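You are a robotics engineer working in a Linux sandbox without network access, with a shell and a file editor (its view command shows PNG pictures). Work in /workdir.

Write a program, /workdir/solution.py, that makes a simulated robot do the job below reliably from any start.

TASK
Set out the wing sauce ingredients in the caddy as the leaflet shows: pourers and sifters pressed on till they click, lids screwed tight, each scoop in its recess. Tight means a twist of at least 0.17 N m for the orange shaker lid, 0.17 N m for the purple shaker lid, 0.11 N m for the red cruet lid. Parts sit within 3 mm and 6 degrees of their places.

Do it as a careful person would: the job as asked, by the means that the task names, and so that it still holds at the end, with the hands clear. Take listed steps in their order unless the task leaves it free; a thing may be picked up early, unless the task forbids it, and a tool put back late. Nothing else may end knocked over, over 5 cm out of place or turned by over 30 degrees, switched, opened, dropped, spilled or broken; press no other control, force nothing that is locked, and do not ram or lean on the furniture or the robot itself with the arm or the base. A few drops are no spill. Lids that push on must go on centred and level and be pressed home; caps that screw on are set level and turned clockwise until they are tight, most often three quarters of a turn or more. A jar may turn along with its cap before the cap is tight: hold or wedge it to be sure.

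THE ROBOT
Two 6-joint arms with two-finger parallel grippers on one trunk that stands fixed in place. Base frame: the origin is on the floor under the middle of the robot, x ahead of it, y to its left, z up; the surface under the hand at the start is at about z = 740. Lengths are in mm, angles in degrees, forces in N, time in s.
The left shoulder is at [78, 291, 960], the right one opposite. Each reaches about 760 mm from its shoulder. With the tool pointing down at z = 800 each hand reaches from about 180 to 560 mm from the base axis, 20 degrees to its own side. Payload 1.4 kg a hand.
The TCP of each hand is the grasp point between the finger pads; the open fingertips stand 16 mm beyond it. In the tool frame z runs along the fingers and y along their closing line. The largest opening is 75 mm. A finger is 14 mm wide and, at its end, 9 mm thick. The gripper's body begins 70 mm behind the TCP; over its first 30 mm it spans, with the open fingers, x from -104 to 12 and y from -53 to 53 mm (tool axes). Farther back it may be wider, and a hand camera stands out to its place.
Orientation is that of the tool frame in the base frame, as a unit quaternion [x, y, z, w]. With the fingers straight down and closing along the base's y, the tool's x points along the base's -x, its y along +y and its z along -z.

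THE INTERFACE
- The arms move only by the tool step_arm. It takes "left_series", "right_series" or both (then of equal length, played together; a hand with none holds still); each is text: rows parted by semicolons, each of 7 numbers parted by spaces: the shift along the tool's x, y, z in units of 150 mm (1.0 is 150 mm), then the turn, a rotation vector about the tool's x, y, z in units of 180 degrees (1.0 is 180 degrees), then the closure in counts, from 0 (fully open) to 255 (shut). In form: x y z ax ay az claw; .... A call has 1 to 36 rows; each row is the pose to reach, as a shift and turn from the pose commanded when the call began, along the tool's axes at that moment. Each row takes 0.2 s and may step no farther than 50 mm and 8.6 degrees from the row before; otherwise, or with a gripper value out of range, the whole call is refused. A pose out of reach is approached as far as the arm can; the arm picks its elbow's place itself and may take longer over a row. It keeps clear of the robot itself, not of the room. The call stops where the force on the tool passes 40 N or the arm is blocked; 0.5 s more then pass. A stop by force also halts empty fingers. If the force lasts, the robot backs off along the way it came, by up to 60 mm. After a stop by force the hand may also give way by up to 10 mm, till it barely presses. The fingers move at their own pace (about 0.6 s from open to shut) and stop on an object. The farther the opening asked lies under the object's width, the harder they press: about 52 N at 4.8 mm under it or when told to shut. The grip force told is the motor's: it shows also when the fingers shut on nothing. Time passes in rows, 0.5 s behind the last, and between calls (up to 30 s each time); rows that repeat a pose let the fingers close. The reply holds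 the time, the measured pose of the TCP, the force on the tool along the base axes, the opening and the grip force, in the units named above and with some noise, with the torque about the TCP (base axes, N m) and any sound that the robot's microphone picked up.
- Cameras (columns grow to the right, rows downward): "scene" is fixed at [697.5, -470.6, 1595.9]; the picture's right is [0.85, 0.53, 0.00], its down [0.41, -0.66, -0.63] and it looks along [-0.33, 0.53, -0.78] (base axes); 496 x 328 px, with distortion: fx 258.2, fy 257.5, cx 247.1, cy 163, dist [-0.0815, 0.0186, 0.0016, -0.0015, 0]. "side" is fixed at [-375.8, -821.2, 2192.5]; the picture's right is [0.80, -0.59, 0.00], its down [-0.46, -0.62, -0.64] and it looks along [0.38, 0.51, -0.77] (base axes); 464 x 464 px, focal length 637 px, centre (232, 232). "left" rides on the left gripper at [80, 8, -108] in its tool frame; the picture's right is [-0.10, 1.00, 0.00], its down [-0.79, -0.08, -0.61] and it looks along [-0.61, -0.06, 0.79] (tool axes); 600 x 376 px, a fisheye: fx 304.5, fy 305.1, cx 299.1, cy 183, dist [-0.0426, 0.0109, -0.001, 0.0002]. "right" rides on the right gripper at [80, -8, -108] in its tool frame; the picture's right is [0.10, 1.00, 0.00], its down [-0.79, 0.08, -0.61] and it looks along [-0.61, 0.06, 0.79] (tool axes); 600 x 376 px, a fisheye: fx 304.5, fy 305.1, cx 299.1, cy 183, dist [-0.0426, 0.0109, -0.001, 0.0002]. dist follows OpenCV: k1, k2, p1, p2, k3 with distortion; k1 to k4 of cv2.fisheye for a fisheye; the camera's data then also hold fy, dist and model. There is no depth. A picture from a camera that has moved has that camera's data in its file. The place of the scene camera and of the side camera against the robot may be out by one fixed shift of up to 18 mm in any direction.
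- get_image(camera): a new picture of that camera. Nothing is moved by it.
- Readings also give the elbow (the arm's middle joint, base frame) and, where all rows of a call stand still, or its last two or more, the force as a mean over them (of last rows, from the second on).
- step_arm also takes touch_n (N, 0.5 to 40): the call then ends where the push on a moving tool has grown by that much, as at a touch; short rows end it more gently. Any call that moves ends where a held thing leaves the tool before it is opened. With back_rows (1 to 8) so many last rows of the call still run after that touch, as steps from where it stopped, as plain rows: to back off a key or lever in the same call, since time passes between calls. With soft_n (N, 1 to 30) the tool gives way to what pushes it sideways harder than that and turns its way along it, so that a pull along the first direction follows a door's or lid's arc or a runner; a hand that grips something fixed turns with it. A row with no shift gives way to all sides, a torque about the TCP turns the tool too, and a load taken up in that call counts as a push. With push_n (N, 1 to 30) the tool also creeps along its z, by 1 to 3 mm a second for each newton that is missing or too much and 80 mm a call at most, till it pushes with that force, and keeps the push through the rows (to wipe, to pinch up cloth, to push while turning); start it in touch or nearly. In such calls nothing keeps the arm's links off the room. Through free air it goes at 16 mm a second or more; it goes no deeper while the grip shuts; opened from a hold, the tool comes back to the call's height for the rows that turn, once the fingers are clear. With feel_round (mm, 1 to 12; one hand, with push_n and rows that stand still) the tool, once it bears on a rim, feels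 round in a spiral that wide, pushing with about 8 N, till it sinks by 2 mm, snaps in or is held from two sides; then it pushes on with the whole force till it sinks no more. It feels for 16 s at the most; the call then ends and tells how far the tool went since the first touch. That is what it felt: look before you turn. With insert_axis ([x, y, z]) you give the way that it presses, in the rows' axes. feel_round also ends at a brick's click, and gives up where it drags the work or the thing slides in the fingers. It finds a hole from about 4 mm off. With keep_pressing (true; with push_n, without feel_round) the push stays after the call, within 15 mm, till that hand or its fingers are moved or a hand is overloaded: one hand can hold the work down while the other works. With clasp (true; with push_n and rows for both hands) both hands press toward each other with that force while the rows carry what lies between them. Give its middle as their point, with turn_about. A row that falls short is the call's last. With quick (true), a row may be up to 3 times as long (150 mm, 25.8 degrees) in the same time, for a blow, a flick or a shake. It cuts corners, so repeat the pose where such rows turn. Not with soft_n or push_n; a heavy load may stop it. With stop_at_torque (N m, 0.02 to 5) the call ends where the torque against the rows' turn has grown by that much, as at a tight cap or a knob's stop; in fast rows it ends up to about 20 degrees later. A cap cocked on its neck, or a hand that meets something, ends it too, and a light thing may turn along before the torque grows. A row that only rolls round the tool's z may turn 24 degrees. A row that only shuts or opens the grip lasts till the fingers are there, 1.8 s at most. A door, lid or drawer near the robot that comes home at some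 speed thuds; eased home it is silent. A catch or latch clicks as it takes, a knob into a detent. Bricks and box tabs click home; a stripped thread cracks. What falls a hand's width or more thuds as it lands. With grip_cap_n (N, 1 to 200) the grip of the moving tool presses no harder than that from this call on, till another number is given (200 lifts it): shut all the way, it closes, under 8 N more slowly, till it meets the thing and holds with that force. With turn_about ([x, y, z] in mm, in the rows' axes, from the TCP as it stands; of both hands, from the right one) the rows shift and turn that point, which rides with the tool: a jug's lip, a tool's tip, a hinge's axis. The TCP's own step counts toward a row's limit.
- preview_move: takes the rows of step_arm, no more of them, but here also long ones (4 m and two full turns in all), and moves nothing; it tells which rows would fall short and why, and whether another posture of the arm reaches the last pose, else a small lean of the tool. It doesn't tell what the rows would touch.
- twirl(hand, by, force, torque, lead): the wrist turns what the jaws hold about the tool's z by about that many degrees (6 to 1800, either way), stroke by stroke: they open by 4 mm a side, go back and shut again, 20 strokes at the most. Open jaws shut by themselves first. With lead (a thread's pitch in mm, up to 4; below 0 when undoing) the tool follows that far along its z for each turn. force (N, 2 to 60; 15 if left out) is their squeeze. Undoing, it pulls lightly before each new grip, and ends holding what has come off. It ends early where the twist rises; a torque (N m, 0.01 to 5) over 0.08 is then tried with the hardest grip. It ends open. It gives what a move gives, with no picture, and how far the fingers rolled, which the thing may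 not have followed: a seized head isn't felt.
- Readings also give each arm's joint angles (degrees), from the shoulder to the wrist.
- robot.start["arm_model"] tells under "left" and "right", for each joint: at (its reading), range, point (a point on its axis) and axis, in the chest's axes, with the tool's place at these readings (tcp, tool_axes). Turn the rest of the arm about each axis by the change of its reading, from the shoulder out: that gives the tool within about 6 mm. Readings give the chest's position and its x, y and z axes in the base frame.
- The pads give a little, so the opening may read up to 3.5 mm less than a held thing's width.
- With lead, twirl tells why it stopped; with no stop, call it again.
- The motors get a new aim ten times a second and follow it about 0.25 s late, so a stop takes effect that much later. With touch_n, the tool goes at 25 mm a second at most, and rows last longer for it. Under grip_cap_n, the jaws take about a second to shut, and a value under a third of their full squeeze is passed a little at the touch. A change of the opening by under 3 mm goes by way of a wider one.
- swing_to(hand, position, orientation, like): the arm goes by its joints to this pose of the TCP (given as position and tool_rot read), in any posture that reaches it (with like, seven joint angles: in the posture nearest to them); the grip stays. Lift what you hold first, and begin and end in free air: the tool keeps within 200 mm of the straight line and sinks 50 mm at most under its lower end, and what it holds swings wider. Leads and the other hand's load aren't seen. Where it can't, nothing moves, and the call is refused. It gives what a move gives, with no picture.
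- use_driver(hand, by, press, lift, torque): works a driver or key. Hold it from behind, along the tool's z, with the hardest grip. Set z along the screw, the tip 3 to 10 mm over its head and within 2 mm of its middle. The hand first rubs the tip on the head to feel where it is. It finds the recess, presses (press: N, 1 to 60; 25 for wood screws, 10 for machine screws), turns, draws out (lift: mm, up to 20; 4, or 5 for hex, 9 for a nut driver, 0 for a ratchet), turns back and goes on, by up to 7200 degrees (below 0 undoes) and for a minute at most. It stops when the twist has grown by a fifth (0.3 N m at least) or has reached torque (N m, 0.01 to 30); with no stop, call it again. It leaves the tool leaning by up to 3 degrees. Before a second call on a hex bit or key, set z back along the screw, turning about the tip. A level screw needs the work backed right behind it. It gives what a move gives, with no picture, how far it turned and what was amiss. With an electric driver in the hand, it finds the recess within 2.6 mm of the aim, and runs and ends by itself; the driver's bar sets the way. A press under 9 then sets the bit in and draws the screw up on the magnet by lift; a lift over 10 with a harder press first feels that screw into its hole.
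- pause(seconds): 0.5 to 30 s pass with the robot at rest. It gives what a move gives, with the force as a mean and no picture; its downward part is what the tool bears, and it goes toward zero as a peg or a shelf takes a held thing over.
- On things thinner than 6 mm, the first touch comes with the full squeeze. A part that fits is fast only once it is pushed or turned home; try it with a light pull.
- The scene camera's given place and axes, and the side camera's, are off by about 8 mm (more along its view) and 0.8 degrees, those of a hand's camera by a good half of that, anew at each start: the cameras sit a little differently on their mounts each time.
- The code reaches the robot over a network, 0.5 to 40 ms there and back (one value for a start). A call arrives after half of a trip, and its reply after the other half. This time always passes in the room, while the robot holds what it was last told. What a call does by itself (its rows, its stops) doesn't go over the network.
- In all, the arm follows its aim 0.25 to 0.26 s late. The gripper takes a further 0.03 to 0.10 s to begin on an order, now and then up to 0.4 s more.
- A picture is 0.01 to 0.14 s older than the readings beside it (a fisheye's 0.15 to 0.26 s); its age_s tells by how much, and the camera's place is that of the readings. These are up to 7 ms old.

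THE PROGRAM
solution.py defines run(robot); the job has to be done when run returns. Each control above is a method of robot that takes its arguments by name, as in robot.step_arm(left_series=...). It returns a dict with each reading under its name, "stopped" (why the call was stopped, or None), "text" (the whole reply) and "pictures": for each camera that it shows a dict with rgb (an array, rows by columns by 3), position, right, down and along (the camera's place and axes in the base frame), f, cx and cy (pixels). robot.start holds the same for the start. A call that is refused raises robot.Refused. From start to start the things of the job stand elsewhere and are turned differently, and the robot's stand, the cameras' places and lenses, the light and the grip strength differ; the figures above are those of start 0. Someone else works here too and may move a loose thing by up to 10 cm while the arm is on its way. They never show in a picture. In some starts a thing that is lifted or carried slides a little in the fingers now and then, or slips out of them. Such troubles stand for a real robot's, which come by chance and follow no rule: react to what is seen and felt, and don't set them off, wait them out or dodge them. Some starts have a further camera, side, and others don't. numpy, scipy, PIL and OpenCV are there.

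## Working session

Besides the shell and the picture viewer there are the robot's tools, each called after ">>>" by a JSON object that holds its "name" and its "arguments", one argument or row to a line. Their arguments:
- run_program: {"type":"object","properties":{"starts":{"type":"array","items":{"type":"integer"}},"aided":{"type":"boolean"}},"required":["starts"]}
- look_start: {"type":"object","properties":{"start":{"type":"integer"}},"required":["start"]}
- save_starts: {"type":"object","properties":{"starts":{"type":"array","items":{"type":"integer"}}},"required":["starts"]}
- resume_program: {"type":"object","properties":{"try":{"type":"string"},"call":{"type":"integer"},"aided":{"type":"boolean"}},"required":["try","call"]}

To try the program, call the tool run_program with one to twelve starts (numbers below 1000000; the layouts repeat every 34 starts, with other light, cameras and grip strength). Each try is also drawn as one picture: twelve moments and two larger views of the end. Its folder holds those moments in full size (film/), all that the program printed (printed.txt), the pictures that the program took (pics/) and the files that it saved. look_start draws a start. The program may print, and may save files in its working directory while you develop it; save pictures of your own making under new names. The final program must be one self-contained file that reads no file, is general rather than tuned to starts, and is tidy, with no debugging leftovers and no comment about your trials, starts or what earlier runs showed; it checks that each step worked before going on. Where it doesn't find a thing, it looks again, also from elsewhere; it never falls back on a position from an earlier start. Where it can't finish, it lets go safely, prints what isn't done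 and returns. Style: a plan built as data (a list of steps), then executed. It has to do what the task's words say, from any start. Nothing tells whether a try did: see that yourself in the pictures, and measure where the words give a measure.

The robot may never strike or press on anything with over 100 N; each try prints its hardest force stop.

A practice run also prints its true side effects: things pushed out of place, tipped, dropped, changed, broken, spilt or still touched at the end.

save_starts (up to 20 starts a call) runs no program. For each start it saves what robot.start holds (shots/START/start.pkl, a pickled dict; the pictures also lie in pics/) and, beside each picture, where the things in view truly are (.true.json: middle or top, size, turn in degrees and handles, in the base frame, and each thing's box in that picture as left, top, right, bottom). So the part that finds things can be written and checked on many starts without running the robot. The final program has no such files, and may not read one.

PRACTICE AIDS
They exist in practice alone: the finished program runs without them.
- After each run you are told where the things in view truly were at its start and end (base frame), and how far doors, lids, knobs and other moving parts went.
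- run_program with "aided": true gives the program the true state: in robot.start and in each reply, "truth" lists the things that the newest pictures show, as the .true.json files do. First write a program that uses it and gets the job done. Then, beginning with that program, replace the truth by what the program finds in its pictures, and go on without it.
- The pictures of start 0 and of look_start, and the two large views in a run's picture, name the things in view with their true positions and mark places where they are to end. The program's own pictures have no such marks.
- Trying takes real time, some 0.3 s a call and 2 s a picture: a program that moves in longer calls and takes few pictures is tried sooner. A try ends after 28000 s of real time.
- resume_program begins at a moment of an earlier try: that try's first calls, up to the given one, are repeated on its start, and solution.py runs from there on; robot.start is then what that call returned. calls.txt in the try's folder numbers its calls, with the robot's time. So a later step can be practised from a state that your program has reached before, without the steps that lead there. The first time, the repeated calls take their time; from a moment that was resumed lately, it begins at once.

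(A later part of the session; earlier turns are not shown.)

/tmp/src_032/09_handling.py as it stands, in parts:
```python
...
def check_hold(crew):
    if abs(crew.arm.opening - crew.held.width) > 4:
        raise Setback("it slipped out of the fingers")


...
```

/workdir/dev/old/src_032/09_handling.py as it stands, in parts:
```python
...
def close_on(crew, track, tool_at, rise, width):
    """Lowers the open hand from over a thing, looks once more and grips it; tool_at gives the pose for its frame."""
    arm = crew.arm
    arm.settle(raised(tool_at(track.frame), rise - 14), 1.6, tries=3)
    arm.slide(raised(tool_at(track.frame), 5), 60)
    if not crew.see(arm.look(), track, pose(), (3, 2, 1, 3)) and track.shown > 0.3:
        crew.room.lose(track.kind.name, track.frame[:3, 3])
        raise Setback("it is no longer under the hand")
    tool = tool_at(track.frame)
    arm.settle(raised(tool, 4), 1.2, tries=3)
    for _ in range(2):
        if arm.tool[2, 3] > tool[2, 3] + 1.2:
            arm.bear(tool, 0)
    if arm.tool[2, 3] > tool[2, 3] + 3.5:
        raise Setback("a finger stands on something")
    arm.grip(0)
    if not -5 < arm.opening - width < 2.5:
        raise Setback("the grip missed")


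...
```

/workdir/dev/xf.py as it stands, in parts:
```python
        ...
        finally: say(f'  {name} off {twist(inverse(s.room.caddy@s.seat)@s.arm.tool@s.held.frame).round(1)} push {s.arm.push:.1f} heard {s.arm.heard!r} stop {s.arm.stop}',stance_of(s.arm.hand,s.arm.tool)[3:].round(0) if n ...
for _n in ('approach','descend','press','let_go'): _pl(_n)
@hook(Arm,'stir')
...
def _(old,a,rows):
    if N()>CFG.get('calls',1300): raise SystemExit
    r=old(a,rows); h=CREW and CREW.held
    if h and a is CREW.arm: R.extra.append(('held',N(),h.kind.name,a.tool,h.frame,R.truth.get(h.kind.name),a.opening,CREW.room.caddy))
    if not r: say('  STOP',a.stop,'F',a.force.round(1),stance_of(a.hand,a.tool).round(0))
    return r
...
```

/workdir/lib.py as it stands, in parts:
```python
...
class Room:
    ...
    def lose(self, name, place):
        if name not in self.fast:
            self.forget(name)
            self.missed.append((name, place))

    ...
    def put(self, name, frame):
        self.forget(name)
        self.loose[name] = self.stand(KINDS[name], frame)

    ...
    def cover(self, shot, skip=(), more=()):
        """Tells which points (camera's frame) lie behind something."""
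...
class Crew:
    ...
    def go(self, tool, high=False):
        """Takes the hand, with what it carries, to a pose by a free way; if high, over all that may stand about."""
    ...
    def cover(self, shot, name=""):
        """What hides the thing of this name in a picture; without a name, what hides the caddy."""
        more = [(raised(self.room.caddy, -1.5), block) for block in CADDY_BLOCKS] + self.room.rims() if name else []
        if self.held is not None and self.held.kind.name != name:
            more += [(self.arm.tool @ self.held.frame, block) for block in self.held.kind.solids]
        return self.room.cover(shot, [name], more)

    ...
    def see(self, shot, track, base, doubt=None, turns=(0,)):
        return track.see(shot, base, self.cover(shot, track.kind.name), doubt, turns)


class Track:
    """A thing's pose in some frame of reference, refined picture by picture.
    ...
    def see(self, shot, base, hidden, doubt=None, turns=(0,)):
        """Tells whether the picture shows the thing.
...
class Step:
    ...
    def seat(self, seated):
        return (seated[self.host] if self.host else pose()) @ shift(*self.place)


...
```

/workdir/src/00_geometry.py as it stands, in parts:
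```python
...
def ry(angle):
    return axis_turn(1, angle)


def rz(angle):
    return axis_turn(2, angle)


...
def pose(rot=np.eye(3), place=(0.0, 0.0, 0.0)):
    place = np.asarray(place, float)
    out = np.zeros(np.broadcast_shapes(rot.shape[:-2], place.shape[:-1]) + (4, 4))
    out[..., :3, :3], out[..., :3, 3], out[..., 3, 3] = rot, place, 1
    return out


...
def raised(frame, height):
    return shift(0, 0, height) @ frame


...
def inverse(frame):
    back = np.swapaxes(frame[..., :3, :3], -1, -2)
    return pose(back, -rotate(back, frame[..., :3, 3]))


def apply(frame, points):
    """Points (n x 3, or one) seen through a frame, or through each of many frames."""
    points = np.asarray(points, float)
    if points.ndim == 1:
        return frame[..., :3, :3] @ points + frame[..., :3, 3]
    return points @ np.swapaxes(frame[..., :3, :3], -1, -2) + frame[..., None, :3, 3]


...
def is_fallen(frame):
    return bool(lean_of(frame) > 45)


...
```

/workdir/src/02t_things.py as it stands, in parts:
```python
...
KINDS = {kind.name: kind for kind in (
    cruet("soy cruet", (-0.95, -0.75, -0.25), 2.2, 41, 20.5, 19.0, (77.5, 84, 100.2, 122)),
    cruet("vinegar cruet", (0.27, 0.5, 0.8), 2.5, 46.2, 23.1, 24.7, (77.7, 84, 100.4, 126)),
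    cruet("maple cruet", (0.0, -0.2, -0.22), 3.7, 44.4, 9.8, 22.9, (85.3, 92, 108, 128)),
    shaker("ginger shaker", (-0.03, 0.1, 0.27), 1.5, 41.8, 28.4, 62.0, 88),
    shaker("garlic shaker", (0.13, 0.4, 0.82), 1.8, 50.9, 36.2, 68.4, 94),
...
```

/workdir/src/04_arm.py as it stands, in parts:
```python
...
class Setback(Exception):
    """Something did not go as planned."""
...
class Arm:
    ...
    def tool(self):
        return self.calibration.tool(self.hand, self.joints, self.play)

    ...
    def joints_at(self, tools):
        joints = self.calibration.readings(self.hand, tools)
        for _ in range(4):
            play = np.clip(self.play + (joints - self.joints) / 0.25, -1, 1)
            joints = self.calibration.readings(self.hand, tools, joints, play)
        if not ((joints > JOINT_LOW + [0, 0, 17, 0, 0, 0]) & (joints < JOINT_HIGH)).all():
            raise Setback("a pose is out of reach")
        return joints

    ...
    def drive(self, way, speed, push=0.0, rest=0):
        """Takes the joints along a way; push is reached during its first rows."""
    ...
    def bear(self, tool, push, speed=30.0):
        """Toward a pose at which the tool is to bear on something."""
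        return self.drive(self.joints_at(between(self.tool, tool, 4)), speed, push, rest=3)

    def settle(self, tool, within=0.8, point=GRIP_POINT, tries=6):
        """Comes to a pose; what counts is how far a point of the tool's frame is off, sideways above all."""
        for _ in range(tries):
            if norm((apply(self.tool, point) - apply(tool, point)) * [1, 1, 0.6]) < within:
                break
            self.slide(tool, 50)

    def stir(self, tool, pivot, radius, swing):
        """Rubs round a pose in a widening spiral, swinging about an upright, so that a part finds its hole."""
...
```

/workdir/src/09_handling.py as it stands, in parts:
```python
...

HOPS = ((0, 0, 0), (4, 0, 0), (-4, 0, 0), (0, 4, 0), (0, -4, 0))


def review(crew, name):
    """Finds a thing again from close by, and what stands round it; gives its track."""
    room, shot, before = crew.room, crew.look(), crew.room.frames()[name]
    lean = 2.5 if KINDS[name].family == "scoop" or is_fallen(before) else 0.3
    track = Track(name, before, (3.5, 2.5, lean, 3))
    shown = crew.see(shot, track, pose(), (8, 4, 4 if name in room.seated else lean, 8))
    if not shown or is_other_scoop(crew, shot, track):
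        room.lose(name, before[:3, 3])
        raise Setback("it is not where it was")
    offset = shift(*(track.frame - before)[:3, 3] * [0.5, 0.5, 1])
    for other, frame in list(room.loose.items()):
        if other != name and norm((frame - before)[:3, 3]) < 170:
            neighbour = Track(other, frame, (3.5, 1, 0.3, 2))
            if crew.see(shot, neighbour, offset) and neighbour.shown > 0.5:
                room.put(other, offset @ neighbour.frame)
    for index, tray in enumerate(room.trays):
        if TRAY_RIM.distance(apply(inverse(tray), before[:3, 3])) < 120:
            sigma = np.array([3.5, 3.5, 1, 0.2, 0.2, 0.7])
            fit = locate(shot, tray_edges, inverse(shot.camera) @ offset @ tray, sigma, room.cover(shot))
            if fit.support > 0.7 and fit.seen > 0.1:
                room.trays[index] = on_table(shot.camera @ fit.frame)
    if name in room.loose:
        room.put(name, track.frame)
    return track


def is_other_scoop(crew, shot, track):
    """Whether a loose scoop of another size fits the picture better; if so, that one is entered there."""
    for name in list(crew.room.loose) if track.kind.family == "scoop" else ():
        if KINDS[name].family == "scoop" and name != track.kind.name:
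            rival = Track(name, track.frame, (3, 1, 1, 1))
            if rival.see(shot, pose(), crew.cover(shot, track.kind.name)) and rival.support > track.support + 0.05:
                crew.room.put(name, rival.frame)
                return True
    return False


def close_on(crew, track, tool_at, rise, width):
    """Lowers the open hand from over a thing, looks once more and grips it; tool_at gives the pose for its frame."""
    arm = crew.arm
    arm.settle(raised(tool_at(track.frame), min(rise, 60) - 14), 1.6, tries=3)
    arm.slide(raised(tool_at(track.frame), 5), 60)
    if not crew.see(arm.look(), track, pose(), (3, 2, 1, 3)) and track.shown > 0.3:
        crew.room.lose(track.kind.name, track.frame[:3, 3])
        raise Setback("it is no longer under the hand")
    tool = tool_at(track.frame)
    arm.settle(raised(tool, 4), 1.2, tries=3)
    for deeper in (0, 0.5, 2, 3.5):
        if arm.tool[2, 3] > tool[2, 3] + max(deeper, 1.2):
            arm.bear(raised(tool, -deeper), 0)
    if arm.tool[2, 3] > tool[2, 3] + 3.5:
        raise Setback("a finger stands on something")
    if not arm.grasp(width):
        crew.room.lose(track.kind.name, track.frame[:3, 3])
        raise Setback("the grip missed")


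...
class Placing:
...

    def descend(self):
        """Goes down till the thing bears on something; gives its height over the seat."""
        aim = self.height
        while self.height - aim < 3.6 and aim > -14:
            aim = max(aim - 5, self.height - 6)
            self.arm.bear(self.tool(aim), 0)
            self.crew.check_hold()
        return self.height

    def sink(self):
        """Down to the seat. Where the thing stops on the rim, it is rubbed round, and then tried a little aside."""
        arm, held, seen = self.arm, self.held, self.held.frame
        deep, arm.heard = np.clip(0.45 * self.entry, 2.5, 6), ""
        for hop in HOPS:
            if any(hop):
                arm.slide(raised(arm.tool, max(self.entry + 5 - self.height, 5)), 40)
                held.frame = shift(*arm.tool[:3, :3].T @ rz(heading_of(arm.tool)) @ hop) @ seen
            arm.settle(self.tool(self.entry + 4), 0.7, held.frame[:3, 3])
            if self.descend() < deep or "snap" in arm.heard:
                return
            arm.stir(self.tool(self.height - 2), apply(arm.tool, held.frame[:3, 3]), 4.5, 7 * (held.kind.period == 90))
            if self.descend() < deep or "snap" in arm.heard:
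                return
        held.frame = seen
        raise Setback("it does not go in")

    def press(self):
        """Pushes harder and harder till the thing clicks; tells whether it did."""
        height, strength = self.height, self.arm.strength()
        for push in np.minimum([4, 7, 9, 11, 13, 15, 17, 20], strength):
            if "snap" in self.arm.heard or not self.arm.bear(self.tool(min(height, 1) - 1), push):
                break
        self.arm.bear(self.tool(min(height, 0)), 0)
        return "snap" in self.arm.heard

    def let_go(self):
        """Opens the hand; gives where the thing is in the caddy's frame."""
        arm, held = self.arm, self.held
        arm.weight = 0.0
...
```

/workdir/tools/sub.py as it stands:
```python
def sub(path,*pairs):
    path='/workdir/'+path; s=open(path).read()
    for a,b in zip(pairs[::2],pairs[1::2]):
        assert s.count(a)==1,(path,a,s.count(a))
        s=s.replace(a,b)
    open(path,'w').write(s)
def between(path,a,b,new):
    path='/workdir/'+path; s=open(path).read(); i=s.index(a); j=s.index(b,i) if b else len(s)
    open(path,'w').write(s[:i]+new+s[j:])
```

```bash
cd /workdir; PYTHONPATH=$PYTHONPATH:/workdir/tools python3 - <<'E'
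from sub import *
sub('src/04_arm.py','''        for _ in range(4):
            play = np.clip(self.play + (joints''','''        for _ in range(2):
            play = np.clip(self.play + (joints''')
sub('src/09_handling.py','''HOPS = ((0, 0, 0), (4, 0, 0), (-4, 0, 0), (0, 4, 0), (0, -4, 0))

''','''TAPS, GOLDEN_ANGLE = 42, 137.5

''','''    shown = crew.see(shot, track, pose(), (8, 4, 4 if name in room.seated else lean, 8))
    if not shown or is_other_scoop(crew, shot, track):
        room.lose(name, before[:3, 3])
        raise Setback("it is not where it was")
''','''    doubt, hidden = (8, 4, 4 if name in room.seated else lean, 8), crew.cover(shot, name)
    shown = track.see(shot, pose(), hidden, doubt)
    better = [rival for rival in rivals(room, name, track.frame)
              if rival.see(shot, pose(), hidden, doubt) and rival.support > track.support + 0.05]
    if better or not shown:
        room.lose(name, before[:3, 3])
        for rival in sorted(better, key=lambda rival: rival.support)[-1:]:
            room.put(rival.kind.name, rival.frame)
        raise Setback("it is not where it was")
''')
between('src/09_handling.py','def is_other_scoop','def close_on','''def rivals(room, name, frame):
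    """Tracks of what a thing is easily taken for: another scoop, or itself lying the other way round."""
    kind, body = KINDS[name], KINDS[name].drawn[0][0]
    if is_fallen(frame):
        return [Track(name, frame @ pose(ry(180), (0, 0, body.low + body.high)), (3.5, 2.5, 2.5, 3))]
    return [Track(other, frame, (3, 1, 1, 1)) for other in room.loose
            if other != name and kind.family == KINDS[other].family == "scoop"]


''')
between('src/09_handling.py','    def descend(self):','    def press(self):','''    def descend(self):
        """Goes down till the thing bears on something; gives its height over the seat."""
        aim = self.height
        for count in range(80):
            if count > 1 and (self.height - aim > 3.6 or aim < -14):
                break
            aim = max(aim - 5, self.height - 6)
            self.arm.bear(self.tool(aim), 0)
            self.crew.check_hold()
        return self.height

    def tap(self, rim):
        """Lifts the thing off the rim and lowers it again where it is now meant to go."""
        tools = [raised(self.arm.tool, rim + 4 - self.height), self.tool(rim + 4), self.tool(rim - 5)]
        self.arm.drive(self.arm.joints_at(np.array(tools)), 14, rest=2)

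    def sink(self):
        """Down to the seat. Where the thing stops on the rim, it is rubbed round, and tapped down along a spiral."""
        arm, held, seen = self.arm, self.held, self.held.frame
        swing, arm.heard = {0: 0, 90: 7, 360: 2}[held.kind.period], ""
        arm.settle(self.tool(self.entry + 4), 0.7, held.frame[:3, 3], 4)
        rim = np.clip(self.descend(), self.entry - 2, self.entry + 2)
        for count in range(TAPS):
            if self.height < min(0.6 * self.entry, 6) or "snap" in arm.heard:
                return
            if count % 10 == 0:
                arm.stir(self.tool(self.height - 2), apply(arm.tool, held.frame[:3, 3]), 4.5, swing)
            else:
                aside = pose(rz(swing * np.sin(1.7 * count)), rz(GOLDEN_ANGLE * count) @ [0.8 * np.sqrt(count), 0, 0])
                held.frame = seen @ inverse(aside)
                self.tap(rim)
            self.crew.check_hold()
            if self.height < rim - 1.5:
                self.descend()
        held.frame = seen
        raise Setback("it does not go in")

''')
sub('dev/xf.py',"for _n in ('approach','descend','press','let_go')","for _n in ('approach','descend','tap','press','let_go')","CFG.get('calls',1300)","CFG.get('calls',1500)")
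E
grep -n "period" src/02t_things.py | head; ./mk.sh xf; python3 -c "import pyflakes" 2>&1; free -m
```

```text
24:    colour is a logarithm, taken against the caddy's bamboo. period is the turn after which it looks the same.
34:    period: float = 0.0
79:    period = 0 if 2 * corner == side else 90
80:    righting = Grip((0, 0, 48), side, ALL_ROUND[::9 if period else 1], RIGHTING_TILTS)
81:    return Kind(name, "bottle", colour, drawn, solids, (Grip((0, 0, neck_z + 2), neck),), righting, period, weight)
115:                (bowl, handle, peg, neck), grips + (Grip((0, 0, top - 5), size, slanted, cost=1.2),), period=360)
Traceback (most recent call last):
  File "<string>", line 1, in <module>
    import pyflakes
ModuleNotFoundError: No module named 'pyflakes'
               total        used        free      shared  buff/cache   available
Mem:            3987         339        3590          13         281        3647
Swap:              0           0           0
```

```bash
cd /workdir; ls runs/032_start36; for f in runs/032_start*/printed.txt; do echo $f; head -1 $f | cut -c1-420; done; grep -h "MOVED" runs/03[23]_start*/dev.txt | awk '$NF>2' | sed 's/  */ /g' | cut -c1-120 | head -40
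```

```text
calls.txt
ck
dev.txt
film.png
log.pkl
printed.txt
sh
solution.py
runs/032_start35/printed.txt
soy 0 1 0 y0 t0|vinegar 0 0 0 y-0 t0|ginger 0 0 0 y-2 t0|maple -1 1 0 y-2 t0|blue 0 1 0 y0 t0|yellow 0 0 0 y0 t0|orange 0 0 -3 y-0 t0|hTB -1 -1 0 y0 t0|hts 0 -2 0 y0 t0|ts -1 -2 0 y0 t0|TB -1 -1 0 y1 t0|
runs/032_start36/printed.txt
soy 0 0 0 y-0 t0|vinegar -1 0 0 y0 t0|ginger 0 -1 0 y-2 t0|garlic 1 0 0 y-2 t0|maple 1 0 0 y-3 t0|blue 0 0 0 y0 t0|beige -1 0 0 y-0 t0|yellow 0 -1 0 y-0 t0|white 1 0 0 y-0 t0|purple 1 0 -3 y0 t0|orange 0 -1 -3 y0 t0|hTB 1 0 0 y-1 t0|hts 0 0 0 y0 t0|ts 0 -2 0 y0 t0|TB 0 -2 0 y0 t0|
runs/032_start37/printed.txt
soy -2 -1 0 y0 t0|vinegar 0 -1 0 y0 t0|ginger 0 0 0 y-2 t0|garlic -1 -1 0 y-1 t0|maple 0 -1 0 y-2 t0|blue -2 -1 0 y-0 t0|beige 0 -1 0 y-0 t0|yellow 0 0 0 y0 t0|white -1 -1 0 y0 t0|purple -1 -1 -3 y-0 t0|orange 0 0 -3 y0 t0|hTB 0 -2 0 y0 t0|hts 0 -1 0 y0 t0|ts 0 -2 0 y0 t0|TB 0 -1 0 y1 t0|
runs/032_start41/printed.txt
soy 0 0 0 y0 t0|vinegar -1 1 0 y0 t0|ginger 0 -1 0 y-2 t0|garlic -1 0 0 y-1 t0|maple 0 1 0 y-2 t0|blue 0 0 0 y-0 t0|beige -1 1 0 y-0 t0|yellow 0 -1 0 y0 t0|white -1 0 0 y0 t0|purple -1 0 -3 y-0 t0|orange 0 -1 -3 y0 t0|hTB -1 -2 0 y0 t0|hts 0 0 0 y0 t0|ts -1 0 0 y0 t0|TB 0 -1 0 y0 t0|
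runs/032_start43/printed.txt
soy 0 1 0 y0 t0|vinegar 1 0 0 y0 t0|ginger 1 0 0 y-1 t0|garlic 1 1 0 y-1 t0|maple -1 1 0 y0 t0|blue 0 1 0 y0 t0|beige 1 0 0 y0 t0|yellow 1 0 0 y-0 t0|white 1 1 0 y0 t0|purple 1 1 -3 y0 t0|orange 1 0 -3 y0 t0|hTB 14 -177 -9 y-93 t0|
runs/032_start45/printed.txt
soy 0 0 0 y0 t0|vinegar -1 -1 0 y-0 t0|ginger -1 -1 0 y-2 t0|garlic 0 0 0 y0 t0|maple -1 0 0 y-2 t0|blue 0 0 0 y-0 t0|yellow -1 -1 0 y0 t0|white 0 0 0 y-0 t0|red -1 0 -2 y0 t0|purple 0 0 -3 y0 t0|orange -1 -1 -3 y-0 t0|hTB 1 -1 0 y0 t0|hts -1 -1 0 y0 t0|ts 1 -1 0 y0 t0|TB 1 0 0 y0 t0|
runs/032_start53/printed.txt
soy -1 0 0 y0 t0|vinegar 0 0 0 y0 t0|ginger 0 0 0 y-2 t0|garlic -1 0 0 y-1 t0|maple 0 1 0 y1 t0|blue -1 0 0 y0 t0|beige 0 0 0 y-0 t0|yellow 0 0 0 y0 t0|white -1 0 0 y0 t0|purple -1 0 -3 y-0 t0|orange 0 0 -3 y0 t0|hTB 1 -1 0 y1 t0|hts 1 -2 0 y1 t0|ts 1 1 0 y1 t0|TB 0 2 0 y1 t0|
runs/032_start60/printed.txt
soy 0 -1 0 y-0 t0|vinegar -1 0 0 y0 t0|ginger -1 -1 0 y0 t0|garlic -1 0 0 y-2 t0|maple 1 0 0 y-2 t0|blue 0 -1 0 y0 t0|beige -1 0 0 y0 t0|yellow -1 -1 0 y-0 t0|white -1 0 0 y-0 t0|purple -1 0 -3 y0 t0|hTB -1 -1 0 y0 t2|hts 0 -3 0 y0 t0|ts -1 -1 0 y0 t0|TB -1 -2 0 y0 t0|
546 !! MOVED garlic [5. 0. 0.] to [496.0, 255.0, 769.0] yaw -173.0 -166.0 tilt 90 90
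833 !! MOVED white [3. 3. 2.] to [460.0, 119.0, 844.0] yaw -65.0 -65.0 tilt 0 4
986 !! MOVED vinegar [ 3. -2. 1.] to [451.0, -12.0, 814.0] yaw -163.0 -163.0 tilt 0 3
986 !! MOVED beige [ 5. -3. 0.] to [453.0, -13.0, 880.0] yaw 82.0 81.0 tilt 0 3
1021 !! MOVED beige [ 5. -3. 0.] to [453.0, -14.0, 880.0] yaw 82.0 82.0 tilt 0 3
1031 !! MOVED beige [ 6. -3. 0.] to [454.0, -14.0, 880.0] yaw 82.0 82.0 tilt 0 3
1040 !! MOVED beige [ 5. -3. 0.] to [453.0, -14.0, 880.0] yaw 82.0 82.0 tilt 0 3
542 !! MOVED white [-4. 2. 1.] to [480.0, 302.0, 843.0] yaw -175.0 -176.0 tilt 0 3
554 !! MOVED white [-1. 4. 0.] to [484.0, 304.0, 843.0] yaw -176.0 -175.0 tilt 1 3
570 !! MOVED white [-3. 7. 1.] to [484.0, 307.0, 844.0] yaw -176.0 -175.0 tilt 2 6
585 !! MOVED white [4. 2. 1.] to [488.0, 301.0, 843.0] yaw -174.0 -177.0 tilt 0 3
586 !! MOVED garlic [-2. 3. 1.] to [484.0, 303.0, 799.0] yaw 4.0 6.0 tilt 3 6
586 !! MOVED white [-4. 7. 1.] to [484.0, 308.0, 844.0] yaw -177.0 -175.0 tilt 3 6
598 !! MOVED white [4. 1. 1.] to [488.0, 300.0, 843.0] yaw -174.0 -176.0 tilt 0 3
599 !! MOVED white [-3. 8. 1.] to [485.0, 308.0, 844.0] yaw -176.0 -175.0 tilt 3 6
614 !! MOVED garlic [1. 4. 2.] to [485.0, 303.0, 799.0] yaw 4.0 6.0 tilt 0 6
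614 !! MOVED white [1. 9. 2.] to [485.0, 308.0, 844.0] yaw -176.0 -175.0 tilt 0 6
637 !! MOVED hTB [ 1. 6. 14.] to [338.0, -17.0, 766.0] yaw -90.0 -91.0 tilt 0 4
637 !! MOVED hts [-2. 2. 9.] to [303.0, -242.0, 762.0] yaw -41.0 -33.0 tilt 7 21
637 !! MOVED TB [-1. 3. 9.] to [414.0, -132.0, 763.0] yaw -91.0 -92.0 tilt 0 4
638 !! MOVED hts [20. 36. -8.] to [323.0, -206.0, 754.0] yaw -33.0 -61.0 tilt 21 76
878 !! MOVED white [2. 3. 1.] to [409.0, 109.0, 844.0] yaw -30.0 -30.0 tilt 1 3
878 !! MOVED purple [2. 3. 1.] to [409.0, 109.0, 842.0] yaw -165.0 -165.0 tilt 1 3
890 !! MOVED garlic [ 4. -3. 3.] to [409.0, 103.0, 800.0] yaw -1.0 -1.0 tilt 0 7
890 !! MOVED white [ 9. -5. 3.] to [414.0, 101.0, 845.0] yaw -30.0 -30.0 tilt 0 7
890 !! MOVED purple [ 9. -5. 2.] to [414.0, 101.0, 843.0] yaw -165.0 -165.0 tilt 0 7
904 !! MOVED white [ 6. -2. 2.] to [410.0, 104.0, 844.0] yaw -32.0 -31.0 tilt 0 4
904 !! MOVED purple [ 6. -1. 1.] to [410.0, 105.0, 842.0] yaw -167.0 -166.0 tilt 0 4
918 !! MOVED garlic [ 4. -2. 2.] to [409.0, 104.0, 799.0] yaw -3.0 -1.0 tilt 0 6
918 !! MOVED white [ 9. -3. 2.] to [414.0, 103.0, 844.0] yaw -33.0 -30.0 tilt 0 6
918 !! MOVED purple [ 9. -3. 2.] to [414.0, 103.0, 843.0] yaw -168.0 -165.0 tilt 0 6
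765 !! MOVED maple [-6. 6. 3.] to [547.0, -12.0, 817.0] yaw -3.0 -1.0 tilt 0 9
494 !! MOVED white [-1. 5. 0.] to [485.0, 304.0, 843.0] yaw 143.0 143.0 tilt 2 3
510 !! MOVED garlic [0. 4. 1.] to [485.0, 303.0, 799.0] yaw 6.0 6.0 tilt 2 5
510 !! MOVED white [-1. 8. 1.] to [485.0, 307.0, 844.0] yaw 143.0 144.0 tilt 1 5
523 !! MOVED white [-1. 6. 1.] to [485.0, 305.0, 844.0] yaw 143.0 143.0 tilt 1 4
```

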